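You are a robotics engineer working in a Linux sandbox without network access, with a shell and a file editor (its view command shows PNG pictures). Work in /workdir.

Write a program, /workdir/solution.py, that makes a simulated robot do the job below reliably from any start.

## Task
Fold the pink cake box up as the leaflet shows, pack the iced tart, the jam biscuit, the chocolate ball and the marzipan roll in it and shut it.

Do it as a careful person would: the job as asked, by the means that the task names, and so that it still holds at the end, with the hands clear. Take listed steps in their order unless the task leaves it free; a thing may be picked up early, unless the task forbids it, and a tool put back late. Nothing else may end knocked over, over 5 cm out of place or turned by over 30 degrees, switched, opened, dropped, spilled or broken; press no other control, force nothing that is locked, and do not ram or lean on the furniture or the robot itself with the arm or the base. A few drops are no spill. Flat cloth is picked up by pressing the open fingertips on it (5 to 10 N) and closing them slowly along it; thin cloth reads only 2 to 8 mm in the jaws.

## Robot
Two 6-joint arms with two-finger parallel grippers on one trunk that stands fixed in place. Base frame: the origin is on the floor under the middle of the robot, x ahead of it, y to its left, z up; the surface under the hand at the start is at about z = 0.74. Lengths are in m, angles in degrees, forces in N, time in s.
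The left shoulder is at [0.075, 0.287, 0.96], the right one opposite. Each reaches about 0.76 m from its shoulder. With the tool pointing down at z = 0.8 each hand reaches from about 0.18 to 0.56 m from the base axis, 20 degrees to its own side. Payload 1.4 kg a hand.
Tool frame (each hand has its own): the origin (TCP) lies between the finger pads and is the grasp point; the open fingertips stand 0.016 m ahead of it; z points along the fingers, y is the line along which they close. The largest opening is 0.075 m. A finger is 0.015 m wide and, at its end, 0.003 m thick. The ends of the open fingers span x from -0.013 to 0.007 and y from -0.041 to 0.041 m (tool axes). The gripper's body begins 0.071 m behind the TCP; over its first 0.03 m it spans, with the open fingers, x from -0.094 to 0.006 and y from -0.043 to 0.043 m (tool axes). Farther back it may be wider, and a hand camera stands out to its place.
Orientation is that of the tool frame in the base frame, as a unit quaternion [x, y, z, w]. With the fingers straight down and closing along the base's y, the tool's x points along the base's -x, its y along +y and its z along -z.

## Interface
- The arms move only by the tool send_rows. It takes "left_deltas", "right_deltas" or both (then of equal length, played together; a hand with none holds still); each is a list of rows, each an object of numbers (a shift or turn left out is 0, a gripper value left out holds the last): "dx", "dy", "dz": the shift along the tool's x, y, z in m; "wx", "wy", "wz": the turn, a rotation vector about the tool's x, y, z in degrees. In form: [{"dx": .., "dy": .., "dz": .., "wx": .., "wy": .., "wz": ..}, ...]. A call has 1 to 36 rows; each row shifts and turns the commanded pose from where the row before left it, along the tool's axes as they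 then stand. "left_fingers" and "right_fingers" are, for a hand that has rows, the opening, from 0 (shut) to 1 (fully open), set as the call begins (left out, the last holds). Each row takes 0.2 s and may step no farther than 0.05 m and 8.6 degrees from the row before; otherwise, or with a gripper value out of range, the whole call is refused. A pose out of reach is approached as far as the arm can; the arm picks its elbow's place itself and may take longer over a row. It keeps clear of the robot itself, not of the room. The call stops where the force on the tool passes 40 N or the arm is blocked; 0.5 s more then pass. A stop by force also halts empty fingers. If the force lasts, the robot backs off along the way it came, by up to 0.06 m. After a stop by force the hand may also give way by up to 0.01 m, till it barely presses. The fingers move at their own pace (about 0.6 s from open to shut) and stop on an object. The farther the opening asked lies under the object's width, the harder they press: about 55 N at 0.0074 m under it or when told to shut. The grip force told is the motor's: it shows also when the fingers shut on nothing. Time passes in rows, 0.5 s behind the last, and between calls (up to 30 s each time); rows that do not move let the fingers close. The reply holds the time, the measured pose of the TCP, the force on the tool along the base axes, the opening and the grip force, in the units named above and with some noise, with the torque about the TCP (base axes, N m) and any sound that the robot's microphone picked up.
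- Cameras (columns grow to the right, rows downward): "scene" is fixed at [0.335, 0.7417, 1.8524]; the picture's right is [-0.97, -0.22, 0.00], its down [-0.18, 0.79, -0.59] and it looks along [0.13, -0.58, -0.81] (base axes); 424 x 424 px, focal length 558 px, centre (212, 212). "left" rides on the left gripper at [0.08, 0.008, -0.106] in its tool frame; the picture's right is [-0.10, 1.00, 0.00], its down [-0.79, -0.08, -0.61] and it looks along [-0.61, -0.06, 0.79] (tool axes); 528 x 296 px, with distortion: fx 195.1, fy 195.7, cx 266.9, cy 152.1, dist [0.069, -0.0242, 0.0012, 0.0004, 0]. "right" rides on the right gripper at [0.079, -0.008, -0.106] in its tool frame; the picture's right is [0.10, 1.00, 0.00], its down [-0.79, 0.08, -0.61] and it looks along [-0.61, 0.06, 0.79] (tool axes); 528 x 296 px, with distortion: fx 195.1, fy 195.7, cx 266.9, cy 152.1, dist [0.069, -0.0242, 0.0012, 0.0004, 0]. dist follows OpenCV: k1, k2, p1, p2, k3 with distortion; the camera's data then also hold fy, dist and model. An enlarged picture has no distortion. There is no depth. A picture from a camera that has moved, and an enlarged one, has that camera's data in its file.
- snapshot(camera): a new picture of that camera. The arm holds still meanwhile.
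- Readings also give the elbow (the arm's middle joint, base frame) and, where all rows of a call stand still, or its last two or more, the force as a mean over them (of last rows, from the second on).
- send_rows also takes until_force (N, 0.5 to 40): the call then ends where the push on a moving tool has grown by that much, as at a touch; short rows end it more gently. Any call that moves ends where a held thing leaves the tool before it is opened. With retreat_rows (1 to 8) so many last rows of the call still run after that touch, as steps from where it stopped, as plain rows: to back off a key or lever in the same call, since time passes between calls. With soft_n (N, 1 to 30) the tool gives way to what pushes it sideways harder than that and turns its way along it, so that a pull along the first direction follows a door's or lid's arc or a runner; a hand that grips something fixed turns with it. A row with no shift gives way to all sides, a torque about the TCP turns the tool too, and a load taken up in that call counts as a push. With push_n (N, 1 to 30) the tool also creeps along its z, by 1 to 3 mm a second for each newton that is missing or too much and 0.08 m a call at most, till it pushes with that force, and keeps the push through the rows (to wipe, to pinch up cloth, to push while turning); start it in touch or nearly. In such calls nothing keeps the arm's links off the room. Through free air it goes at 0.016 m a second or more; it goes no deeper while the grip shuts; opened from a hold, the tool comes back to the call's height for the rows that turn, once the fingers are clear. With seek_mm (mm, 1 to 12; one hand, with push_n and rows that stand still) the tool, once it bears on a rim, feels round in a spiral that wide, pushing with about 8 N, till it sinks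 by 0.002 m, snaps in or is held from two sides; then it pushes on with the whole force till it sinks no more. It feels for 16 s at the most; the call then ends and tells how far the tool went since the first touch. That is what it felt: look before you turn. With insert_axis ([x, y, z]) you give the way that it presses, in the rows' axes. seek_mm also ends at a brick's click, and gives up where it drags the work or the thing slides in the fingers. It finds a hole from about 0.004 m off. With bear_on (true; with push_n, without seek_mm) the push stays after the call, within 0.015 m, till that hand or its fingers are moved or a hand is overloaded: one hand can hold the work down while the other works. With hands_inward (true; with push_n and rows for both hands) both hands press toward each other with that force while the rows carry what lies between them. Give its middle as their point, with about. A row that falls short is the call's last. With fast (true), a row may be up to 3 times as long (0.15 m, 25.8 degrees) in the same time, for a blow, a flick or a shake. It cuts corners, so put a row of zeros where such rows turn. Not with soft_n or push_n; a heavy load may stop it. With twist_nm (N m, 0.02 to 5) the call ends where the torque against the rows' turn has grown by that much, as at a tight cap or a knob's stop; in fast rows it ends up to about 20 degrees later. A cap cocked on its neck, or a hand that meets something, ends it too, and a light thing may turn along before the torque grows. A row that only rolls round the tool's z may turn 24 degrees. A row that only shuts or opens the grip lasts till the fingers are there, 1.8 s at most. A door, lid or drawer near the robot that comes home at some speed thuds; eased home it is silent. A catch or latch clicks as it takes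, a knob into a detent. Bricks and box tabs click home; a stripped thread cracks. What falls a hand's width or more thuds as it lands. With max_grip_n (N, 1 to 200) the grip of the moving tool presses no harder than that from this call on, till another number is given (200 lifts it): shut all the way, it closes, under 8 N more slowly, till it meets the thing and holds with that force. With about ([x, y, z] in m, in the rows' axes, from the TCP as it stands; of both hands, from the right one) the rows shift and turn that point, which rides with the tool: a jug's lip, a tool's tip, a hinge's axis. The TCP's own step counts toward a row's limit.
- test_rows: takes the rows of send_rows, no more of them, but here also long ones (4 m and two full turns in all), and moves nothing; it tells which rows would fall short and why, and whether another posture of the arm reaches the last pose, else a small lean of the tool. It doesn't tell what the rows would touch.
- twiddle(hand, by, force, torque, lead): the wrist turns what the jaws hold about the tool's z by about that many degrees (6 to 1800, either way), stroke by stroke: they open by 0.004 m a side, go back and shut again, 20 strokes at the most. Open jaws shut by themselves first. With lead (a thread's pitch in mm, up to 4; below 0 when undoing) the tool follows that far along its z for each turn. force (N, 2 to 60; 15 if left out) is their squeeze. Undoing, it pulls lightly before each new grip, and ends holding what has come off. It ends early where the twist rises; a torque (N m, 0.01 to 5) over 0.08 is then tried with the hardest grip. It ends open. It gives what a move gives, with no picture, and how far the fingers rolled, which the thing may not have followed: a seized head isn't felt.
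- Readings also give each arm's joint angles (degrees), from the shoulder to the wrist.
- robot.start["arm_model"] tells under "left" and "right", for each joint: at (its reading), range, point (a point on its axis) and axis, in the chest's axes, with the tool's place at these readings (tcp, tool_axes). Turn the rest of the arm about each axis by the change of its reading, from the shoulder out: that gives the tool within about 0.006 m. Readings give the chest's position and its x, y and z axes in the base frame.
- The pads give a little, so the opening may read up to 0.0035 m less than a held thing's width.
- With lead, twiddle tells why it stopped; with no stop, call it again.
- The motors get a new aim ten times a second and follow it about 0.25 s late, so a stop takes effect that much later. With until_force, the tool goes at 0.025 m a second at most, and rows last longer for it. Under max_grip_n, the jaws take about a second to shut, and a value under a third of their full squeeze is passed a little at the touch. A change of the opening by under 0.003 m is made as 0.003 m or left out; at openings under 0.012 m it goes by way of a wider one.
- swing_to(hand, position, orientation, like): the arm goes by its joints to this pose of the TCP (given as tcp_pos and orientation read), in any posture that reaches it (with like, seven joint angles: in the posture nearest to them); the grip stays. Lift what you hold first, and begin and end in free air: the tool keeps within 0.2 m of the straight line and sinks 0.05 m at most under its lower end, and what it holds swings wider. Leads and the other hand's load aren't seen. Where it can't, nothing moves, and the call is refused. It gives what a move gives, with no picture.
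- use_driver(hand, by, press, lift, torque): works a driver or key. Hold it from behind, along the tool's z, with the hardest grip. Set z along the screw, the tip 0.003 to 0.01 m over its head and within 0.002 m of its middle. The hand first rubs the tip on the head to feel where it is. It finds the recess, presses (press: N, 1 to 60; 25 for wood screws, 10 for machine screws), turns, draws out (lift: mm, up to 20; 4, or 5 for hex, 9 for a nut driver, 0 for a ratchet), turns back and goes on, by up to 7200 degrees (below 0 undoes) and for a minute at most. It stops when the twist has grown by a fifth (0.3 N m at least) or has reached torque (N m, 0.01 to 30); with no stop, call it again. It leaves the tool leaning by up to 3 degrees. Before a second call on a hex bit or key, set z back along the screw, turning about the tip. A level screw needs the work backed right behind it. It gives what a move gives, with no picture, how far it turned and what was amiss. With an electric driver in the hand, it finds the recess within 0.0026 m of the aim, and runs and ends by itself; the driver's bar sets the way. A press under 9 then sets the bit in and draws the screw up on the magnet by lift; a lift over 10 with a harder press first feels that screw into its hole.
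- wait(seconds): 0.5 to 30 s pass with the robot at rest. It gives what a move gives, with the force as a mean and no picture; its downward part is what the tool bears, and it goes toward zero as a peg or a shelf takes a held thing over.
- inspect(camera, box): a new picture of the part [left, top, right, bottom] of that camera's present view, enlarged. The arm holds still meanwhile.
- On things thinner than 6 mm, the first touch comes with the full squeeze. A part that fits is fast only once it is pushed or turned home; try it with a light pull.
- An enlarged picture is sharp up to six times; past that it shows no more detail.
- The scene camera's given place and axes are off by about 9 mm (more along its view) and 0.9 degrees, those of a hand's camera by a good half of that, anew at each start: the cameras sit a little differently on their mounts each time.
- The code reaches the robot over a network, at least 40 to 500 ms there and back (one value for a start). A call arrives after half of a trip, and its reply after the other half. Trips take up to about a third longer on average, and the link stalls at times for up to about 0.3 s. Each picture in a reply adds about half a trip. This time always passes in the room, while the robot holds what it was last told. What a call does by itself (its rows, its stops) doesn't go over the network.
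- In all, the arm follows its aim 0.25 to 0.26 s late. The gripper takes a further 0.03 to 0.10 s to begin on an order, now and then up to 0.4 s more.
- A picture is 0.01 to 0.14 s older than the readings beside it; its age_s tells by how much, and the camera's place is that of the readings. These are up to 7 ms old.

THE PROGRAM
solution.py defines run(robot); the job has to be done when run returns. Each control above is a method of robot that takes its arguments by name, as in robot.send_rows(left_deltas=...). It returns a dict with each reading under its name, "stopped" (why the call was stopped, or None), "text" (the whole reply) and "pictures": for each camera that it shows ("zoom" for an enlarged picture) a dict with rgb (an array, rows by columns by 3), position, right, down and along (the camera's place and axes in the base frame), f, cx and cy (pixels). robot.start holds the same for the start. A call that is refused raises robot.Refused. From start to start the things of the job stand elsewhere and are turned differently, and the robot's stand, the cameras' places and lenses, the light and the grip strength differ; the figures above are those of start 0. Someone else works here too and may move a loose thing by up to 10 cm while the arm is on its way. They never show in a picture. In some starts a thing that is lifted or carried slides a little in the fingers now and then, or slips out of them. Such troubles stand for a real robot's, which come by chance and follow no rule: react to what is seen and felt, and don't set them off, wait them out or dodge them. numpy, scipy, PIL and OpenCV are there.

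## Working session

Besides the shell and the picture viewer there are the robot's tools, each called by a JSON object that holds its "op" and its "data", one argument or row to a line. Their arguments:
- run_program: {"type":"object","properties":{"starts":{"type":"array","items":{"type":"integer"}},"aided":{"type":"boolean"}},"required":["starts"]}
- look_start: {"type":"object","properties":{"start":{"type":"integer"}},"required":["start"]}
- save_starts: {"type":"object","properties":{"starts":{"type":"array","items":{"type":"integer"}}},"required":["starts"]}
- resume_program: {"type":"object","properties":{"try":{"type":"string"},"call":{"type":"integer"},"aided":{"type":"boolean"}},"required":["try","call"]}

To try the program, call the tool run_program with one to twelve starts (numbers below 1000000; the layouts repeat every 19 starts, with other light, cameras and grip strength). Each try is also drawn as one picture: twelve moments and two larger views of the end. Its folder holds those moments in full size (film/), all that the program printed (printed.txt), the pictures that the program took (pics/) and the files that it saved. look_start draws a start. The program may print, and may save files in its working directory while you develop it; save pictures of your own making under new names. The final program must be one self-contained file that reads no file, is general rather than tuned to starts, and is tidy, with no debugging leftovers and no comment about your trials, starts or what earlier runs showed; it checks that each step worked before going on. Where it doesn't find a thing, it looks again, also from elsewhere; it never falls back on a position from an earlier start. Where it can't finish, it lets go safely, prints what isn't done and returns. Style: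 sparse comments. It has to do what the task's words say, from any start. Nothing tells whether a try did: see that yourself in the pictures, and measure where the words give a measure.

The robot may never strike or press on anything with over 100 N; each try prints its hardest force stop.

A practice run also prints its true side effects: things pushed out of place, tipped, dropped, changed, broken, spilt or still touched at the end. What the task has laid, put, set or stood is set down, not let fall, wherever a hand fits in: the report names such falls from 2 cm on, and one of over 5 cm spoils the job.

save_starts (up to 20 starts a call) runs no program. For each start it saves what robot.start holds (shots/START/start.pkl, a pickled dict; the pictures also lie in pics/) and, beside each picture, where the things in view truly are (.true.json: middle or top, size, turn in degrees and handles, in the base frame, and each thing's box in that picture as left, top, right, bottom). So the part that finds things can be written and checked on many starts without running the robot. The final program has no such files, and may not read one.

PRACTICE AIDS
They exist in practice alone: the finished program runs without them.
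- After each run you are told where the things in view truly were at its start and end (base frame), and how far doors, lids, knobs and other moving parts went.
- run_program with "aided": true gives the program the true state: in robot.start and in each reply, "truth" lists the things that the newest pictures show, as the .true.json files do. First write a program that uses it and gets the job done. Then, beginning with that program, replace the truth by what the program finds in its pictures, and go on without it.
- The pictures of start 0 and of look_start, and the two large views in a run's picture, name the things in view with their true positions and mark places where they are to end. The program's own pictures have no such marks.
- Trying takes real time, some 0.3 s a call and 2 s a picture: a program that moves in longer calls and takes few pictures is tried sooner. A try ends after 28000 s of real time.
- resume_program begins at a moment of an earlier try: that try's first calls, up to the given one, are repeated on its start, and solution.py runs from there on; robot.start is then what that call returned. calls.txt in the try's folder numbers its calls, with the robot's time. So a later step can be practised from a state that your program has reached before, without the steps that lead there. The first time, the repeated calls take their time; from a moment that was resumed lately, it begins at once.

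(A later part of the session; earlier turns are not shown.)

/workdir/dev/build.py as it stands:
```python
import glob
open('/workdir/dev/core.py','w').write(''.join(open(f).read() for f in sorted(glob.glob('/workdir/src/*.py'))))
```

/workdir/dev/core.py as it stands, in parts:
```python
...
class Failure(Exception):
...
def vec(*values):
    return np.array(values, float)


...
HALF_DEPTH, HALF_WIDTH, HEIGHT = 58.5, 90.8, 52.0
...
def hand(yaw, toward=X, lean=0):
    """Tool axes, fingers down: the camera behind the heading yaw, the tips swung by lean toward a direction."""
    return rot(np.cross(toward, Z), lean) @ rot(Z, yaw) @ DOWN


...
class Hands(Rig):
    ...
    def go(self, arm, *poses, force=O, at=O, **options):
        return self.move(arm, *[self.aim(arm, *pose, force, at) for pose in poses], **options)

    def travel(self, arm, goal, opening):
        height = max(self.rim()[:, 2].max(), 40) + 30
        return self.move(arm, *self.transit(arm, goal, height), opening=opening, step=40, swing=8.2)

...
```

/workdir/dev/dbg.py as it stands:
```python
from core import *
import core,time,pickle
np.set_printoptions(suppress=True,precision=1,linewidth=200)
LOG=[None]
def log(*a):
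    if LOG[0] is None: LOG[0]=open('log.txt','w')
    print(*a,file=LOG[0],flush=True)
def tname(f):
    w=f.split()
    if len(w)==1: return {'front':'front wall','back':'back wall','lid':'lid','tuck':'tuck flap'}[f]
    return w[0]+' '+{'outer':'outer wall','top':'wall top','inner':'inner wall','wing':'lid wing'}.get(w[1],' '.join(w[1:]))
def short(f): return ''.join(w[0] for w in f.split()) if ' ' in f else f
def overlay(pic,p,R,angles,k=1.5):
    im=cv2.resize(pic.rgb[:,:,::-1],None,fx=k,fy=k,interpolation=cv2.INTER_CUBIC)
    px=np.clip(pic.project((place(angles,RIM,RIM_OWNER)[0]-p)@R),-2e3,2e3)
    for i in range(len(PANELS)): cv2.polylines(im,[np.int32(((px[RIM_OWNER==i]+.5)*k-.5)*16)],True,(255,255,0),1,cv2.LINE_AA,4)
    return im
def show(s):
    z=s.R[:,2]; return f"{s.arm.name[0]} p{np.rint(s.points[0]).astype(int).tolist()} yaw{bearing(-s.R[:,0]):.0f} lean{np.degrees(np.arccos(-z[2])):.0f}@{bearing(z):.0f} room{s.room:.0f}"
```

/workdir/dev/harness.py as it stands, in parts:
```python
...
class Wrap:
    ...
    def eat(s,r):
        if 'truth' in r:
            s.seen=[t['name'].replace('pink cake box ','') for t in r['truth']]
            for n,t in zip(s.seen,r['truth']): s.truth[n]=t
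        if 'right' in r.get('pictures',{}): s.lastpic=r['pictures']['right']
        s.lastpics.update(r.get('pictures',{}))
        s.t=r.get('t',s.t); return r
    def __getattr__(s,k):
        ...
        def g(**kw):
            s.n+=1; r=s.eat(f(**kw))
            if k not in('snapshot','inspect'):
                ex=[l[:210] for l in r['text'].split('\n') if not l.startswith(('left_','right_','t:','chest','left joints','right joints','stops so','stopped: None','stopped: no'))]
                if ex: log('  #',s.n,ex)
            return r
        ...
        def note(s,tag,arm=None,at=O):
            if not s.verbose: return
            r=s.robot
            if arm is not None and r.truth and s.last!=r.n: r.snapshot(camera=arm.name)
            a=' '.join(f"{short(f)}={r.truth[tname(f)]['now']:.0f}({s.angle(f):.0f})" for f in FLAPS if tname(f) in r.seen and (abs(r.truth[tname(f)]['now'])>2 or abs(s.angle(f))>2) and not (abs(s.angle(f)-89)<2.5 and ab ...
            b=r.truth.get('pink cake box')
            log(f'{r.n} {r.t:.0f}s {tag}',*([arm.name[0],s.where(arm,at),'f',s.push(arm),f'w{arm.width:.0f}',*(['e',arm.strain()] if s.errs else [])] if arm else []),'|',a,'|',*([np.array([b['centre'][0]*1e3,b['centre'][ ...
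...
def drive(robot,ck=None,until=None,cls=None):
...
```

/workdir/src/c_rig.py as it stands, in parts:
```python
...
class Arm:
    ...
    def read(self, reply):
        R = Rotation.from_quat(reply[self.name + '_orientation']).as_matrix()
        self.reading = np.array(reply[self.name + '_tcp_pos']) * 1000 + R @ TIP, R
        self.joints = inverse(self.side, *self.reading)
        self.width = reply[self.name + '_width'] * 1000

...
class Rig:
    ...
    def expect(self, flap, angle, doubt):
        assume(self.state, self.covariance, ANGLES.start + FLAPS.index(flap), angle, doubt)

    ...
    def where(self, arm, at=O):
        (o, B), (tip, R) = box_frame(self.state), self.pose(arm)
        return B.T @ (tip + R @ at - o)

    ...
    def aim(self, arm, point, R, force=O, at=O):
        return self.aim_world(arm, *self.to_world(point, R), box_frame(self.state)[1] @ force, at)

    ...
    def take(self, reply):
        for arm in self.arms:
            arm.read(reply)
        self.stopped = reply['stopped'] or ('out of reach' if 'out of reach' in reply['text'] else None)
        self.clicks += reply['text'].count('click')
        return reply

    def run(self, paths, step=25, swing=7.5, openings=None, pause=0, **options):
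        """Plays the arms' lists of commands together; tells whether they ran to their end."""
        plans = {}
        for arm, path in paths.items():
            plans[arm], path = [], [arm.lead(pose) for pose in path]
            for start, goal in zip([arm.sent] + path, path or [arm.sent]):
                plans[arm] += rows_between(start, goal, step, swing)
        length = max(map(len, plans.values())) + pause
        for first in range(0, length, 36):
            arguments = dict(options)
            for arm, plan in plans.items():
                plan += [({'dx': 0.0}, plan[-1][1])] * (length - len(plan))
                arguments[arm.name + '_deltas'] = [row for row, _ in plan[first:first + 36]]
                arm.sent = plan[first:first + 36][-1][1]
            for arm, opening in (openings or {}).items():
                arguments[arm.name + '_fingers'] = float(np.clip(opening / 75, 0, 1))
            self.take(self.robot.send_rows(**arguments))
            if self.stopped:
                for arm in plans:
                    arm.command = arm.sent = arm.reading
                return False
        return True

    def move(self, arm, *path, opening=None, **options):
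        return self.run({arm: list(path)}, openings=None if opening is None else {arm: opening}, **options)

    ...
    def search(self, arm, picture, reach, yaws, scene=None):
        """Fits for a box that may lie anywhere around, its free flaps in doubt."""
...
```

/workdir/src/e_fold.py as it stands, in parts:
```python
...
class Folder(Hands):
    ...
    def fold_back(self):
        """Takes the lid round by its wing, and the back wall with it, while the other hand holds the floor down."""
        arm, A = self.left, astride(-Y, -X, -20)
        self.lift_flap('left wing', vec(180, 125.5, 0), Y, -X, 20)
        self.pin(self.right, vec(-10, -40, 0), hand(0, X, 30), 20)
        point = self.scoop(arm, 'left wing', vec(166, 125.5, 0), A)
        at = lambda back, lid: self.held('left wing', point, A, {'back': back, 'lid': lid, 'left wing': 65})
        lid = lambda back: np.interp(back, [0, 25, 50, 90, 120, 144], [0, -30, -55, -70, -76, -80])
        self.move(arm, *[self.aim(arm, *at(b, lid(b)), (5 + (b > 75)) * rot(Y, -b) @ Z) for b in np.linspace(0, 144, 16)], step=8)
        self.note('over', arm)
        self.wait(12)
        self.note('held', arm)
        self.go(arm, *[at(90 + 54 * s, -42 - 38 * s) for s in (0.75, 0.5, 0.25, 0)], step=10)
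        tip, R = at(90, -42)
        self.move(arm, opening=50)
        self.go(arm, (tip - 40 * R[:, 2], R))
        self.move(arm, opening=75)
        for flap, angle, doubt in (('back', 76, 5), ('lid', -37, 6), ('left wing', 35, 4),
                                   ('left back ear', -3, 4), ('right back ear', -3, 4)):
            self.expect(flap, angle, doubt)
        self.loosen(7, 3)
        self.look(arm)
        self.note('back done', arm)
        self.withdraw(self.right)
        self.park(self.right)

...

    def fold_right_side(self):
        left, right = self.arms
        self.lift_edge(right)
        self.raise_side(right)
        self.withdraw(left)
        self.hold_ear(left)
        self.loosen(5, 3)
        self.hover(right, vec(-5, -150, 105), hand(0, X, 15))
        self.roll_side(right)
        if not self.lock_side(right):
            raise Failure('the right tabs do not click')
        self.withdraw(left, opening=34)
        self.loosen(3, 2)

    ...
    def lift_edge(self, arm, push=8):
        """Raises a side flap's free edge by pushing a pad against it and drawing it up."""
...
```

```bash
cd /workdir && python3 - <<'E'
import re
for r in ('064_start0','064_start13','070_start2','070_start6','070_start9'):
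    L=open(f'runs/{r}/log.txt').read().split('== ck fold_back')[1].split('ear gripped')[0]
    out=[]
    for l in L.split('\n'):
        m=re.match(r'\d+ \d+s (\w+) ([lr])',l)
        if m and m[1] in('behind','swept','rest'):
            g=lambda k:(re.search(r' '+k+r'=(-?\d+)',l) or [0,'-'])[1]
            out.append(f"{m[1][0]}{m[2]}:F{g('front')}/{g(m[2]+'fe')},B{g('back')}/{g(m[2]+'be')}")
    print(r,*out)
E
```

```text
064_start0 bl:F86/-,B70/- sl:F79/150,B70/- rl:F79/88,B70/- bl:F79/-,B70/- sl:F79/-,B62/142 rl:F79/-,B62/84 br:F79/-,B62/- sr:F81/146,B62/- rr:F80/86,B62/- br:F80/-,B62/- sr:F80/86,B61/146 rr:F80/86,B60/86 rr:F80/-,B61/- rr:F80/-,B61/-
064_start13 bl:F86/-,B69/- sl:F79/149,B69/- rl:F79/-,B69/- bl:F-/-,B69/- sl:F79/-,B62/147 rl:F79/-,B62/87 br:F79/-,B62/- sr:F80/144,B62/-1 rr:F80/85,B62/-1 br:F80/-,B62/- sr:F80/85,B62/147 rr:F80/85,B63/87 rr:F80/-,B63/- rr:F80/-,B63/-
070_start2 bl:F86/-,B67/- sl:F78/149,B67/- rl:F78/-,B67/- bl:F-/-,B67/- sl:F78/-,B59/146 rl:F78/-,B59/86 br:F78/-,B59/- sr:F80/143,B59/- rr:F80/84,B59/- br:F80/-,B59/- sr:F80/84,B58/148 rr:F80/84,B58/87 rr:F80/84,B58/- rr:F80/-,B58/-
070_start6 bl:F86/-,B70/- sl:F77/150,B70/- rl:F77/-,B70/- bl:F-/-,B70/- sl:F77/-,B62/147 rl:F77/-,B61/87 br:F77/-,B61/- sr:F82/144,B61/-1 rr:F82/85,B61/-1 br:F82/-,B61/- sr:F82/85,B59/149 rr:F82/85,B59/88 rr:F82/85,B59/- rr:F82/-,B59/-
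070_start9 bl:F86/-,B69/- sl:F78/149,B69/-1 rl:F78/-,B69/- bl:F78/-,B69/- sl:F78/-,B60/146 rl:F78/-,B60/87 br:F78/-,B60/- sr:F80/140,B60/-1 rr:F80/83,B60/-1 br:F80/-,B60/-1 sr:F80/83,B59/149 rr:F80/83,B59/88 rr:F80/83,B59/- rr:F80/83,B59/-
```

```bash
cd /workdir && python3 - <<'E'
p='dev/harness.py'; s=open(p).read()
s=s.replace("s.t=r.get('t',s.t); return r","s.t=r.get('t',s.t); s.reply=r; return r")
open(p,'w').write(s)
E
cat > solution.py <<'E'
import sys; sys.path.insert(0,'/workdir/dev')
from harness import *
class T(Job):
    def lock_side(self, arm, lean=15):
        wall = lambda z, y: (vec(-12, y, z), hand(0, X, lean))
        y, self.clicks = 86 * arm.side, 0
        G=lambda: f"g{self.robot.reply[arm.name+'_gripper_force']} w{arm.width:.1f} F{self.robot.reply[arm.name+'_ft_force']}"
        for height,N,P in ((20,9,15),(20,12,20),(12,12,20),(20,16,22),(30,12,20),(30,3,8)):
            self.go(arm, wall(height, y - 3 * arm.side), opening=17, step=6, pause=1, max_grip_n=200)
            self.go(arm, wall(2 * height - self.where(arm)[2], y), opening=0, max_grip_n=N, pause=5)
            self.note(f'squeezed {G()}', arm)
            _, y, z = self.where(arm)
            self.move(arm, self.aim(arm, *wall(z, y), -P/2 * Z), step=5, pause=1)
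            self.note(f'half {G()}', arm)
            self.move(arm, self.aim(arm, *wall(z, y), -P * Z), step=5, pause=1)
            self.note(f'full {G()}', arm)
            self.move(arm, self.aim(arm, *wall(5, y), -P * Z), step=5, pause=3)
            self.note(f'slid {G()}', arm)
            if self.clicks: break
            self.go(arm, wall(4, y), opening=17, max_grip_n=200)
            self.note('open',arm)
        raise Failure('stop')
@guard
def run(robot):
    drive(robot,'/workdir/runs/070_start6/ck_fold_ears.pkl',cls=T)
E
cat > wl.sh <<'E'
#!/bin/bash
sed -n '/ 180 /,$p' /workdir/runs/$1/log.txt | sed -E 's/(lid|lw|rw|back|tuck|[lr][fb]e)=[-0-9]*\([-0-9]*\) //g; s/\([-0-9]*\)//g' | cut -d'|' -f1,2 | grep -v -e '^  File' -e '^   ' -e Traceback| tr -s ' ' | cut -c1-${2:-150}
E
chmod +x wl.sh
```

```text
(no output)
```

{"op": "resume_program", "data": {
  "try": "070_start6",
  "call": 225,
  "aided": true
}}

```text
start 6: the program ran to its end; ended at 519 s after 110 calls; force stops 1, the hardest at 40 N; side effects: cakebox left back ear is still touched; cakebox right side is still touched; cakebox right inner is still touched; picture: runs/071_start6/film.png
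truly, at the start (base frame, m): pink cake box middle [0.306, 0.212, 0.741], turned -71.0 degrees; iced tart middle [0.419, -0.12, 0.756], turned -98.0 degrees; pink cake box inside top [0.309, 0.214, 0.742], turned -71.0 degrees; jam biscuit middle [0.405, -0.215, 0.756], turned -98.0 degrees; chocolate ball middle [0.3, -0.103, 0.759], turned -98.0 degrees; marzipan roll middle [0.286, -0.198, 0.756], turned -92.0 degrees; cake sheet middle [0.352, -0.159, 0.744], turned -98.0 degrees; pink cake box right outer wall middle [0.344, 0.102, 0.741], turned to -0.0 degrees (shut 90.0, open 0.0); pink cake box right wall top middle [0.353, 0.075, 0.741], turned to 0.0 degrees (shut 90.0, open 0.0); pink cake box right front ear middle [0.265, 0.077, 0.741], turned to -0.0 degrees (shut 90.0, open 0.0); pink cake box right inner wall middle [0.362, 0.049, 0.741], turned to 0.0 degrees (shut 90.0, open 0.0); pink cake box front wall middle [0.226, 0.185, 0.741], turned to 0.0 degrees (shut 90.0, open 0.0); pink cake box right back ear middle [0.421, 0.132, 0.741], turned to 0.0 degrees (shut 90.0, open 0.0); pink cake box back wall middle [0.386, 0.24, 0.741], turned to -0.0 degrees (shut 90.0, open 0.0); pink cake box right lid wing middle [0.5, 0.172, 0.741], turned to 0.0 degrees (shut 90.0, open 0.0); pink cake box left outer wall middle [0.267, 0.323, 0.741], turned to -0.0 degrees (shut 90.0, open 0.0)
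truly, at the end (base frame, m): pink cake box middle [0.389, 0.219, 0.741], turned -84.0 degrees; iced tart middle [0.419, -0.12, 0.756], turned -98.0 degrees; pink cake box inside top [0.393, 0.22, 0.742], turned -84.0 degrees; jam biscuit middle [0.405, -0.215, 0.756], turned -98.0 degrees; chocolate ball middle [0.3, -0.103, 0.759], turned -98.0 degrees; marzipan roll middle [0.286, -0.198, 0.756], turned -92.0 degrees; pink cake box right front ear middle [0.362, 0.128, 0.768], turned to 89.4 degrees (shut 90.0, open 0.0); pink cake box left back ear middle [0.412, 0.312, 0.765], turned to 86.8 degrees (shut 90.0, open 0.0); pink cake box right inner wall middle [0.397, 0.138, 0.771], turned to 105.8 degrees (shut 90.0, open 0.0); pink cake box right outer wall middle [0.398, 0.129, 0.767], turned to 89.2 degrees (shut 90.0, open 0.0); pink cake box right wall top middle [0.398, 0.13, 0.794], turned to 62.1 degrees (shut 90.0, open 0.0); pink cake box left outer wall middle [0.378, 0.336, 0.741], turned to 0.7 degrees (shut 90.0, open 0.0); pink cake box left front ear middle [0.345, 0.305, 0.768], turned to 87.1 degrees (shut 90.0, open 0.0); pink cake box right back ear middle [0.43, 0.134, 0.765], turned to 89.5 degrees (shut 90.0, open 0.0); pink cake box left wall top middle [0.375, 0.364, 0.742], turned to 0.0 degrees (shut 90.0, open 0.0); pink cake box front wall middle [0.328, 0.213, 0.767], turned to 83.6 degrees (shut 90.0, open 0.0)
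truly, parts that move: pink cake box right outer wall turns from 90 (shut) to 0 (open) degrees: -0 at the start, -0 to 90.4 on the way, 89.2 at the end; pink cake box right wall top turns from 90 (shut) to 0 (open) degrees: 0 at the start, -0.1 to 77.5 on the way, 62.1 at the end; pink cake box right front ear turns from 90 (shut) to 0 (open) degrees: -0 at the start, -8.2 to 144.2 on the way, 89.4 at the end; pink cake box right inner wall turns from 90 (shut) to 0 (open) degrees: 0 at the start, 0 to 118.5 on the way, 105.8 at the end; pink cake box front wall turns from 90 (shut) to 0 (open) degrees: 0 at the start, 0 to 144.7 on the way, 83.6 at the end; pink cake box right back ear turns from 90 (shut) to 0 (open) degrees: 0 at the start, -1.1 to 149.1 on the way, 89.5 at the end; pink cake box back wall turns from 90 (shut) to 0 (open) degrees: -0 at the start, -0.1 to 137.6 on the way, 91.8 at the end; pink cake box right lid wing turns from 90 (shut) to 0 (open) degrees: 0 at the start, 0 to 0.1 on the way, 0.1 at the end
FAILED in fold_right_side
```

```bash
cd /workdir; ./wl.sh 071_start6
```

```text
262 432s 180 r [ -6.7 -72.8 53.4] f [ 0.5 0.3 -2.2] w48 | ro=90 rt=63 ri=14 
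264 434s fork 200 r [ -7. -76.2 43.1] f [ 0.4 0.1 -3.8] w44 | ro=85 rt=78 ri=26 
266 435s fork 220 r [ -7. -78.2 33.9] f [ 0.8 0.1 -4.2] w37 | ro=86 rt=66 ri=58 
268 437s fork 240 r [ -5.6 -80.7 25.9] f [ 0.5 -0.4 -3.5] w25 | ro=88 rt=61 ri=87 
271 441s squeezed g12.8 w6.1 F[-2.0, -2.9, 0.2] r [-11.3 -85.9 22.2] f [-0.7 0.2 -0.8] w6 | ro=90 rt=64 ri=116 
273 444s half g12.9 w6.1 F[1.6, 1.1, 7.1] r [-11.7 -86.8 20.1] f [-1.2 -0.6 -5.6] w6 | ro=90 rt=64 ri=116 
275 447s full g10.1 w6.1 F[-0.1, -0.2, 13.6] r [-12.9 -87.3 17.2] f [ -0.9 -0.5 -12.8] w6 | ro=90 rt=65 ri=115 
277 449s slid g9.8 w6.1 F[-0.1, -0.5, 12.9] r [-13.9 -86.3 -0.2] f [ -0.6 -0.3 -13.2] w6 | ro=90 rt=68 ri=112 
279 451s open r [-10.6 -84. 8.6] f [-0.3 -0. -0.8] w17 | ro=90 rt=65 ri=107 
282 455s squeezed g12.0 w6.1 F[-2.1, -1.7, 0.6] r [-12.1 -84.7 21.6] f [-0. 0.7 -1.9] w6 | ro=90 rt=62 ri=118 
284 458s half g10.8 w6.1 F[-0.6, -0.7, 8.8] r [-12.5 -85.9 19. ] f [-0.6 -0. -8.9] w6 | ro=90 rt=62 ri=118 
286 461s full g12.0 w6.1 F[0.2, 1.2, 16.3] r [-15.6 -86.4 9.6] f [ -1.2 -0.9 -15.8] w6 | ro=90 rt=66 ri=114 
288 463s slid g12.0 w6.1 F[-0.6, -1.1, 17.0] r [-16. -85.7 -2.5] f [ -0.5 -0.4 -17.7] w6 | ro=90 rt=68 ri=112 
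290 465s open r [ -9.8 -79. 17.2] f [ 0.4 0.8 -3.8] w17 | ro=90 rt=62 ri=103 
293 468s squeezed g12.0 w6.1 F[2.3, 1.4, 0.6] r [-11.6 -83.5 12.5] f [-0.6 0.1 -0.9] w6 | ro=90 rt=63 ri=117 
295 471s half g11.8 w6.1 F[1.6, 0.3, 9.9] r [-13.1 -83.9 10.3] f [-0.7 -0. -8.9] w6 | ro=90 rt=63 ri=117 
297 474s full g12.5 w6.1 F[0.2, 1.7, 16.0] r [-14.3 -85.9 -0. ] f [ -1.1 -0.8 -15.9] w6 | ro=90 rt=66 ri=114 
299 476s slid g12.1 w6.1 F[-0.9, -1.4, 17.8] r [-14.5 -85.4 -2.6] f [ -0.6 -0.3 -17.7] w6 | ro=90 rt=68 ri=113 
301 478s open r [ -9.6 -79.4 9.5] f [-0.1 0.2 -1.4] w17 | ro=90 rt=63 ri=104 
304 481s squeezed g16.5 w5.8 F[-1.5, -2.2, 1.0] r [-12.3 -83. 22. ] f [ 0.1 1. -2.3] w6 | ro=90 rt=62 ri=118 
306 484s half g16.9 w5.8 F[-0.1, -1.2, 10.9] r [-13.4 -83.9 19.3] f [ -0.4 0.1 -10.2] w6 | ro=90 rt=61 ri=118 
308 488s full g17.3 w5.9 F[0.1, 0.4, 19.8] r [-15.8 -84.3 16.3] f [ -0.8 -0.4 -19.8] w6 | ro=90 rt=62 ri=118 
310 490s slid g18.2 w6.1 F[-0.7, -2.3, 22.2] r [-15.7 -83.8 7.8] f [ 0.3 0.9 -23.5] w6 | ro=90 rt=64 ri=116 
 # 311 ['stopped in row 2 (right hand): the force on the tool passed its limit at 40 N (the readings are from after the stop); the commanded pose is n
312 491s open r [-13.3 -83.5 2.9] f [-0.3 -0.1 -1.3] w17 | ro=90 rt=63 ri=111 
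315 495s squeezed g11.2 w6.1 F[1.3, 1.7, -0.5] r [-19.2 -87.5 29.8] f [0.5 0.3 0.9] w6 | ro=90 rt=63 ri=117 
317 499s half g11.0 w6.1 F[0.1, -0.1, 9.3] r [-20.2 -88.2 23.8] f [ 0. -0.6 -8. ] w6 | ro=90 rt=63 ri=117 
319 502s full g12.2 w6.2 F[-0.3, 0.1, 15.4] r [-22.9 -90.1 10.3] f [ -0.9 -1.8 -13.6] w6 | front=84 ro=90 rt=70 ri=111 
321 504s slid g12.4 w6.1 F[-1.1, 2.0, 18.3] r [-23.6 -89.6 -3.3] f [ 0.1 -0.8 -17.5] w6 | front=84 ro=90 rt=72 ri=108 
323 506s open r [-14.6 -85.6 12.3] f [ 0.3 -0. -1.8] w17 | front=84 ro=89 rt=62 ri=104 
326 510s squeezed g6.0 w6.2 F[-5.2, -8.8, 0.3] r [-21.1 -88.9 28.8] f [ 0.3 -0.1 0.8] w6 | ro=90 rt=63 ri=117 
328 513s half g6.1 w6.2 F[2.0, 3.7, 5.3] r [-20.6 -89.2 26.2] f [ 0.1 -0.5 -2.7] w6 | ro=90 rt=63 ri=116 
330 515s full g4.4 w6.4 F[-1.7, -1.0, 6.8] r [-21.3 -89.9 22.9] f [ 0.1 -0.7 -5.9] w6 | ro=90 rt=65 ri=115 
332 518s slid g4.6 w6.4 F[-0.2, 0.2, 7.7] r [-21.8 -89.6 2.1] f [ 0.6 -0.2 -7.4] w6 | front=84 ro=90 rt=71 ri=109 
334 519s open r [-16.4 -87.2 6.9] f [ 0.5 0.1 -0.8] w17 | front=84 ro=89 rt=62 ri=106 
core.Failure: stop
```

```bash
cd /workdir && python3 - <<'E'
p='src/e_fold.py'; s=open(p).read()
s=s.replace("""    def fold_right_side(self):
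        left, right = self.arms
        self.lift_edge(right)
""","""    def stand_front(self, arm):
        \"\"\"Nudges the front wall upright, so that its ears sink below the side walls' tops.\"\"\"
        R = hand(70, Y, 25)
        outside = lambda gap, z=35: (vec(-HALF_DEPTH - 4 - gap, -45, z), R)
        self.travel(arm, self.aim(arm, *outside(25, 75)), 0)
        self.go(arm, outside(25), step=15)
        self.go(arm, outside(0), force=2 * X, step=6, pause=3)
        self.note('stood', arm)
        self.go(arm, outside(15), outside(15, 75))
        self.expect('front', 86, 3)

    def fold_right_side(self):
        left, right = self.arms
        self.stand_front(right)
        self.lift_edge(right)
""")
s=s.replace("hand(0, X, 30), 20)","hand(0, X, 30), 17)")
open(p,'w').write(s)
p='src/c_rig.py'; s=open(p).read()
s=s.replace("""                for arm in plans:
                    arm.command = arm.sent = arm.reading
                return False
""","""                return False
""")
s=s.replace("""        self.clicks += reply['text'].count('click')
""","""        self.clicks += reply['text'].count('click')
""")
s=s.replace("""            if self.stopped:
                return False
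""","""            if self.stopped:
                for arm in self.arms:
                    if arm in plans or f'({arm.name} hand)' in self.stopped:
                        arm.command = arm.sent = arm.reading
                return False
""")
open(p,'w').write(s)
p='dev/harness.py'; s=open(p).read()
s=s.replace("if ex: log('  #',s.n,ex)","if ex: log('  #',s.n,ex,*([repr(r['stopped'])[:60]] if r['stopped'] else []))")
open(p,'w').write(s)
E
python3 dev/build.py; cat > solution.py <<'E'
import sys; sys.path.insert(0,'/workdir/dev')
from harness import *
@guard
def run(robot):
    drive(robot,'/workdir/runs/070_start6/ck_fold_ears.pkl',until='fold_left_side')
E
```

```text
(no output)
```

{"op": "resume_program", "data": {
  "try": "070_start6",
  "call": 225,
  "aided": true
}}

```text
start 6: the program ran to its end; ended at 509 s after 92 calls; force stops 0; side effects: cakebox left back ear is still touched; cakebox right side is still touched; cakebox right inner is still touched; picture: runs/072_start6/film.png
truly, at the start (base frame, m): pink cake box middle [0.306, 0.212, 0.741], turned -71.0 degrees; iced tart middle [0.419, -0.12, 0.756], turned -98.0 degrees; pink cake box inside top [0.309, 0.214, 0.742], turned -71.0 degrees; jam biscuit middle [0.405, -0.215, 0.756], turned -98.0 degrees; chocolate ball middle [0.3, -0.103, 0.759], turned -98.0 degrees; marzipan roll middle [0.286, -0.198, 0.756], turned -92.0 degrees; cake sheet middle [0.352, -0.159, 0.744], turned -98.0 degrees; pink cake box right outer wall middle [0.344, 0.102, 0.741], turned to -0.0 degrees (shut 90.0, open 0.0); pink cake box right wall top middle [0.353, 0.075, 0.741], turned to 0.0 degrees (shut 90.0, open 0.0); pink cake box right front ear middle [0.265, 0.077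, 0.741], turned to -0.0 degrees (shut 90.0, open 0.0); pink cake box right inner wall middle [0.362, 0.049, 0.741], turned to 0.0 degrees (shut 90.0, open 0.0); pink cake box front wall middle [0.226, 0.185, 0.741], turned to 0.0 degrees (shut 90.0, open 0.0); pink cake box right back ear middle [0.421, 0.132, 0.741], turned to 0.0 degrees (shut 90.0, open 0.0); pink cake box back wall middle [0.386, 0.24, 0.741], turned to -0.0 degrees (shut 90.0, open 0.0); pink cake box right lid wing middle [0.5, 0.172, 0.741], turned to 0.0 degrees (shut 90.0, open 0.0); pink cake box left outer wall middle [0.267, 0.323, 0.741], turned to -0.0 degrees (shut 90.0, open 0.0)
truly, at the end (base frame, m): pink cake box middle [0.378, 0.223, 0.741], turned -90.0 degrees; iced tart middle [0.419, -0.12, 0.756], turned -98.0 degrees; pink cake box inside top [0.382, 0.223, 0.742], turned -90.0 degrees; jam biscuit middle [0.405, -0.215, 0.756], turned -98.0 degrees; chocolate ball middle [0.3, -0.103, 0.759], turned -98.0 degrees; marzipan roll middle [0.286, -0.198, 0.756], turned -92.0 degrees; pink cake box right outer wall middle [0.379, 0.132, 0.767], turned to 90.0 degrees (shut 90.0, open 0.0); pink cake box right inner wall middle [0.379, 0.137, 0.768], turned to 94.1 degrees (shut 90.0, open 0.0); pink cake box left back ear middle [0.41, 0.31, 0.765], turned to 92.3 degrees (shut 90.0, open 0.0); pink cake box right front ear middle [0.344, 0.134, 0.768], turned to 89.6 degrees (shut 90.0, open 0.0); pink cake box right wall top middle [0.379, 0.135, 0.793], turned to 86.5 degrees (shut 90.0, open 0.0); pink cake box right back ear middle [0.411, 0.135, 0.765], turned to 89.6 degrees (shut 90.0, open 0.0); pink cake box left outer wall middle [0.378, 0.34, 0.741], turned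 to 0.7 degrees (shut 90.0, open 0.0); pink cake box left front ear middle [0.342, 0.312, 0.768], turned to 87.4 degrees (shut 90.0, open 0.0); pink cake box left wall top middle [0.377, 0.368, 0.742], turned to -0.1 degrees (shut 90.0, open 0.0); pink cake box left lid wing middle [0.462, 0.322, 0.848], turned to 35.1 degrees (shut 90.0, open 0.0)
truly, parts that move: pink cake box right outer wall turns from 90 (shut) to 0 (open) degrees: -0 at the start, -0 to 90.3 on the way, 90 at the end; pink cake box right wall top turns from 90 (shut) to 0 (open) degrees: 0 at the start, 0 to 86.5 on the way, 86.5 at the end; pink cake box right front ear turns from 90 (shut) to 0 (open) degrees: -0 at the start, -0 to 89.8 on the way, 89.6 at the end; pink cake box right inner wall turns from 90 (shut) to 0 (open) degrees: 0 at the start, 0 to 108.5 on the way, 94.1 at the end; pink cake box front wall turns from 90 (shut) to 0 (open) degrees: 0 at the start, 0 to 91.7 on the way, 84.4 at the end; pink cake box right back ear turns from 90 (shut) to 0 (open) degrees: 0 at the start, 0 to 89.8 on the way, 89.6 at the end; pink cake box back wall turns from 90 (shut) to 0 (open) degrees: -0 at the start, -0 to 91.8 on the way, 91.2 at the end; pink cake box right lid wing turns from 90 (shut) to 0 (open) degrees: 0 at the start, 0 to 0.1 on the way, 0.1 at the end
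FAILED in fold_right_side
```

```bash
cd /workdir; grep -o 'front=[0-9]*' runs/072_start6/log.txt | uniq | tr '\n' ' '; head -3 runs/072_start6/log.txt | cut -c1-200; ./wl.sh 072_start6
```

```text
front=92 front=86 front=85 front=84 229 370s stood r [-65.2 -46.8  36. ] f [1.8 0.2 0.1] w0 | front=92(83) back=59(57) lw=35(37) rfe=85(87) rbe=88(86) | [379 222   2]  [370 230   2]
238 392s lifted r [  -3.2 -144.4   53.5] f [0.2 1.2 0.8] w75 | front=86(83) back=59(56) ro=13(0) rt=55(0) ri=16(0) rfe=85(86) rbe=88(86) | [379 223   2]  [369 228   2]
241 396s rest r [  -6.4 -217.8   67.7] f [ 0.  0. -0.] w75 | front=86(80) back=59(56) lw=35(37) rt=28(21) ri=4(8) rfe=85(86) rbe=88(86) | [379 223   2]  [368 228   2]
267 441s 180 r [ -1.5 -72.5 50.5] f [ 0.3 0.5 -1.7] w48 | front=84 ro=90 rt=69 ri=14 
269 443s fork 200 r [ -1.8 -75.4 38.3] f [ 0.3 0.1 -3. ] w44 | front=84 ro=87 rt=81 ri=29 
271 444s fork 220 r [ -1.7 -78.3 27.8] f [ 0. -0.6 -2.3] w38 | front=84 ro=88 rt=84 ri=47 
273 446s fork 240 r [ -1.9 -81.1 20.9] f [-0.2 -0.9 -1.9] w25 | front=84 ro=88 rt=84 ri=68 
276 449s squeezed r [ -5.4 -86.1 17.8] f [-0.6 0.6 -1.6] w6 | front=84 ro=90 rt=72 ri=108 
279 455s slid r [ -7.8 -87.2 0. ] f [ -0.8 -0.1 -10.4] w6 | front=84 ro=90 rt=76 ri=105 
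283 459s squeezed r [-10.5 -86.9 22. ] f [ 0.3 1. -1.4] w6 | front=84 ro=90 rt=75 ri=105 
286 465s slid r [-11.8 -87.8 -0. ] f [ -0.4 -0.2 -10.5] w6 | front=84 ro=90 rt=79 ri=102 
290 470s squeezed r [ -9.5 -86.6 6.5] f [-0.3 -0.2 0.6] w6 | front=84 ro=90 rt=78 ri=102 
293 476s slid r [-11.2 -87.6 0.1] f [ -0.2 -0.1 -10.8] w6 | front=84 ro=90 rt=79 ri=101 
297 480s squeezed r [-10.8 -86.8 17.7] f [ 0.2 0.6 -0.7] w6 | front=84 ro=90 rt=79 ri=102 
300 486s slid r [-12.1 -87.5 -0.1] f [ -0.3 -0.2 -10.6] w6 | front=84 ro=90 rt=81 ri=100 
304 490s squeezed r [-10. -86.4 4.5] f [ 0. 0.3 -0.1] w6 | front=84 ro=90 rt=80 ri=100 
307 496s slid r [-11.5 -87.3 -0. ] f [ -0.3 -0. -10.7] w6 | front=84 ro=90 rt=81 ri=100 
311 501s squeezed r [-10.5 -86.4 22.8] f [ 0.1 0.5 -0.6] w6 | front=84 ro=90 rt=80 ri=100 
314 507s slid r [-11.3 -87.7 0.1] f [ -0.2 0.2 -11.1] w6 | front=84 ro=90 rt=83 ri=98 
core.Failure: the right tabs do not click
```

```bash
cd /workdir; wc -l src/*.py; cat src/a_geometry.py; cat solution.py
```

```text
  222 src/a_geometry.py
  252 src/b_vision.py
  317 src/c_rig.py
  105 src/d_hands.py
  346 src/e_fold.py
  188 src/f_pack.py
  190 src/g_shut.py
   69 src/h_job.py
 1689 total
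"""Folds the roll-end cake box, packs the four cakes and shuts it. Lengths are in mm, angles in degrees."""
from collections import namedtuple
from itertools import product
from operator import attrgetter

import cv2
import numpy as np
from scipy.ndimage import gaussian_filter1d, map_coordinates
from scipy.spatial.distance import cdist
from scipy.spatial.transform import Rotation

X, Y, Z = np.eye(3)
O = np.zeros(3)
DOWN = np.diag([-1.0, 1.0, -1.0])
TABLE = 740.0


class Failure(Exception):
    pass


def vec(*values):
    return np.array(values, float)


def unit(v):
    return np.asarray(v, float) / np.linalg.norm(v)


def turn(rotvec):
    return cv2.Rodrigues(np.radians(np.asarray(rotvec, float)))[0]


def rot(axis, angle):
    return turn(unit(axis) * angle)


def rotvec(R):
    return np.degrees(Rotation.from_matrix(R).as_rotvec())


def heading(angle):
    return rot(Z, angle) @ X


def bearing(v):
    return np.degrees(np.arctan2(v[1], v[0]))


def wrap(angle, period=360):
    return (angle + period / 2) % period - period / 2


# ---------------------------------------------------------------- arm kinematics; a pose is (fingertips, tool axes)

TIP = vec(0, 0, 16)
JOINT_RANGE = np.array([[-148, 173], [-88, 118], [32, 175], [-88, 88], [2, 178], [-118, 118]], float)
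JOINT_STIFFNESS = vec(80, 80, 80, 10, 10, 10) * 1000
JOINT_DRAG = vec(0.1, 0.35, 0.28, 0.17, 0.17, 0.17)
UPPER_ARM, FOREARM, ELBOW_BEND, REACH = 264.0, 252.3, np.radians(13.77), 507.0


def shoulder(side):
    return vec(60, 300 * side, 960)


def inverse(side, tip, R, reach=np.inf):
    wrist = tip - 43.8 * R[:, 0] - 182.4 * R[:, 2] - shoulder(side)
    out = heading(bearing(wrist))
    z = R[:, 2]
    pitch = np.arctan2(z @ out, z[2]) % (2 * np.pi)
    r, h = wrist @ out - 20 - 74 * np.sin(pitch), wrist[2] - 74 * np.cos(pitch)
    r = min(r, np.sqrt(reach ** 2 - h * h))
    c = (r * r + h * h - UPPER_ARM ** 2 - FOREARM ** 2) / (2 * UPPER_ARM * FOREARM)
    elbow = np.arccos(np.clip(c, -1, 1))
    q2 = np.arctan2(r, h) - np.arctan2(FOREARM * np.sin(elbow), UPPER_ARM + FOREARM * np.cos(elbow))
    q3 = elbow + ELBOW_BEND
    x = out * np.cos(pitch) - Z * np.sin(pitch)
    roll = np.arctan2(np.cross(x, R[:, 0]) @ z, x @ R[:, 0])
    lean = np.arcsin(np.clip(z @ np.cross(Z, out), -1, 1))
    return np.degrees([-side * np.arctan2(out[1], out[0]), q2, q3, pitch - q2 - q3,
                       np.pi / 2 + side * lean, -side * roll])


def links(side, joints):
    """The pose, and a point on each joint's axis and that axis."""
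    q = np.radians(joints)
    out = heading(-side * joints[0])
    across = vec(-out[1], out[0], 0)
    link = lambda a: out * np.sin(a) + Z * np.cos(a)
    pitch = q[1] + q[2] + q[3]
    p2 = shoulder(side) + 20 * out
    p3 = p2 + UPPER_ARM * link(q[1])
    p4 = p3 + FOREARM * link(q[1] + q[2] - ELBOW_BEND)
    p5 = p4 + 74 * link(pitch)
    lean = side * (q[4] - np.pi / 2)
    x0, z = link(pitch + np.pi / 2), link(pitch) * np.cos(lean) + across * np.sin(lean)
    x = rot(z, -side * joints[5]) @ x0
    points = np.array([shoulder(side), p2, p3, p4, p5, p5])
    axes = np.array([-side * Z, across, across, across, -side * x0, -side * z])
    return p5 + 43.8 * x + 182.4 * z, np.c_[x, np.cross(z, x), z], points, axes


def forward(side, joints):
    return links(side, joints)[:2]


def jacobian(side, joints):
    tip, _, points, axes = links(side, joints)
    return np.c_[np.cross(axes, tip - points), axes].T


def within_reach(side, tip, R):
    """The pose, drawn in toward the shoulder and turned as far as the joints' ranges call for."""
    return forward(side, np.clip(inverse(side, tip, R, 504), JOINT_RANGE[:, 0] + 2, JOINT_RANGE[:, 1] - 2))


def joint_margin(joints):
    return min(np.min(joints - JOINT_RANGE[:, 0]), np.min(JOINT_RANGE[:, 1] - joints))


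HAND_BALLS = np.array([[-50, 0, -155], [-80, 54, -84], [-80, -54, -84], [85, 0, -134], [15, 0, -120],
                       [-12, 55, -55], [-12, -55, -55], [0, 30, -10], [0, -30, -10]], float)
BALL_RADII = vec(50, 20, 20, 36, 22, 28, 24, 22, 14, 14, 14, 8, 12, 12, 8, 8)


def arm_balls(side, joints):
    """The centres of balls that cover the arm from the elbow on."""
    tip, R, (_, _, elbow, wrist, hub, _), axes = links(side, joints)
    motor = 75 * side * axes[4]
    return np.r_[np.linspace(elbow, wrist, 4), [(wrist + hub) / 2 + motor, hub + motor, hub], tip + HAND_BALLS @ R.T]


def hand_hulls(opening):
    """The corners of the two fingers and of the gripper's body, in the tool's axes from the fingertips."""
    finger = np.array([[4, 0, 0], [-4, 3, 0], *product((7, -70), (0, 27), (-86,))]) + opening / 2 * Y
    return finger, finger * [1, -1, 1], np.array(list(product((7, -94), (-50, 50), (-86, -110))))


def hand_distance(points, opening):
    """How far points, given in the tool's axes from the fingertips, are from the fingers, gripper and camera."""
    x, y, height = points[:, 0], np.abs(points[:, 1]), -points[:, 2]
    fingers = np.max([x - 7, 0.6 * (-x - 7 - 1.4 * height), opening / 2 - y, y - opening / 2 - 2.5 - 0.3 * height,
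                      -height, height - 63], 0)
    body = np.max([x - 7, -x - 94, y - 40 - 0.27 * opening, 63 - height], 0)
    return np.min([fingers, body, np.linalg.norm(points - [80, 0, -130], axis=1) - 30], 0)


# ---------------------------------------------------------------- the box; x points to the lid, y to the left

CARD = 1.5
HALF_DEPTH, HALF_WIDTH, HEIGHT = 58.5, 90.8, 52.0
EAR = [(60, 88.5), (60, 138.5), (64.5, 142.5), (93, 142.5), (106.5, 118), (109, 88.5)]
WING = [(112.5, 82.4), (114.5, 91), (120, 100), (133, 112), (146, 120), (158, 125.5), (202.5, 125.5), (217.5, 82.4)]


def mirrored(half):
    return half + [(x, -y) for x, y in half[::-1]]


def scaled(outline, sx, sy):
    return [(x * sx, y * sy) for x, y in outline]


# Each panel: its parent, a point on its crease, the crease's axis and its outline on the flat blank.
PANELS = {
    'floor': (None, O, X, mirrored([(-58.5, 90.8), (58.5, 90.8)])),
    'front': ('floor', -58.5 * X, Y, mirrored([(-100.2, 3), (-103, 7.4), (-110.5, 10.5), (-110.5, 88.5), (-58.5, 88.5)])),
    'back': ('floor', 58.5 * X, -Y, mirrored([(58.5, 88.5), (110.7, 88.5)])),
    'lid': ('back', 110.7 * X, -Y, mirrored([(110.7, 82.4), (223.5, 82.4)])),
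    'tuck': ('lid', 223.5 * X, -Y, mirrored([(223.5, 78), (247, 78), (256, 76), (263, 71), (267.5, 64), (269.5, 55)])),
}
for _name, _s in (('left', 1), ('right', -1)):
    for _part, _parent, _y, _outline in (
            ('outer', 'floor', 90.8, [(-58.5, 90.8), (-58.5, 142.8), (58.5, 142.8), (58.5, 90.8)]),
            ('top', _name + ' outer', 142.8, [(-55.5, 142.8), (-55.5, 147.6), (55.5, 147.6), (55.5, 142.8)]),
            ('inner', _name + ' top', 147.6, [(-55.5, 147.6), (-52.7, 197.2), (52.7, 197.2), (55.5, 147.6)]),
            ('front ear', 'front', 88.5, scaled(EAR, -1, 1)),
            ('back ear', 'back', 88.5, EAR),
            ('wing', 'lid', 82.4, WING)):
        PANELS[f'{_name} {_part}'] = (_parent, _y * _s * Y, _s * X, scaled(_outline, 1, _s))
FLAPS = list(PANELS)[1:]


def panel_frames(angles):
    """Where each panel's flat coordinates lie in the box's frame, for the angles of FLAPS."""
    frames = {'floor': (CARD / 2 * Z, np.eye(3))}
    for name, angle in zip(FLAPS, angles):
        parent, point, axis, _ = PANELS[name]
        (o, R), Q = frames[parent], turn(axis * angle)
        frames[name] = (o + R @ (point - Q @ point), R @ Q)
    return frames


def rim_points(step):
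    points, tangents, owners = [], [], []
    for i, (_, _, _, outline) in enumerate(PANELS.values()):
        corners = np.c_[outline, np.zeros(len(outline))]
        for a, b in zip(corners, np.roll(corners, -1, 0)):
            n = int(np.ceil(np.linalg.norm(b - a) / step))
            points += [a + (b - a) * k / n for k in range(n)]
            tangents += [(b - a) / n] * n
            owners += [i] * n
    return np.array(points), np.array(tangents), np.array(owners)


def face_points(step):
    grid = np.mgrid[-110:270:step, -192:197:step].reshape(2, -1).T.astype(float)
    inside = [(x, y, 0, i) for i, panel in enumerate(PANELS.values()) for x, y in grid
              if cv2.pointPolygonTest(np.float32(panel[3]), (x, y), True) > 1]
    return np.array(inside)[:, :3], np.array(inside)[:, 3].astype(int)


RIM, RIM_STEP, RIM_OWNER = rim_points(5)
FACE, FACE_OWNER = face_points(16)


def place(angles, points, owners):
    origins, axes = map(np.array, zip(*panel_frames(angles).values()))
    return origins[owners] + np.einsum('nij,nj->ni', axes[owners], points), axes[owners]


import sys; sys.path.insert(0,'/workdir/dev')
from harness import *
@guard
def run(robot):
    drive(robot,'/workdir/runs/070_start6/ck_fold_ears.pkl',until='fold_left_side')
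```

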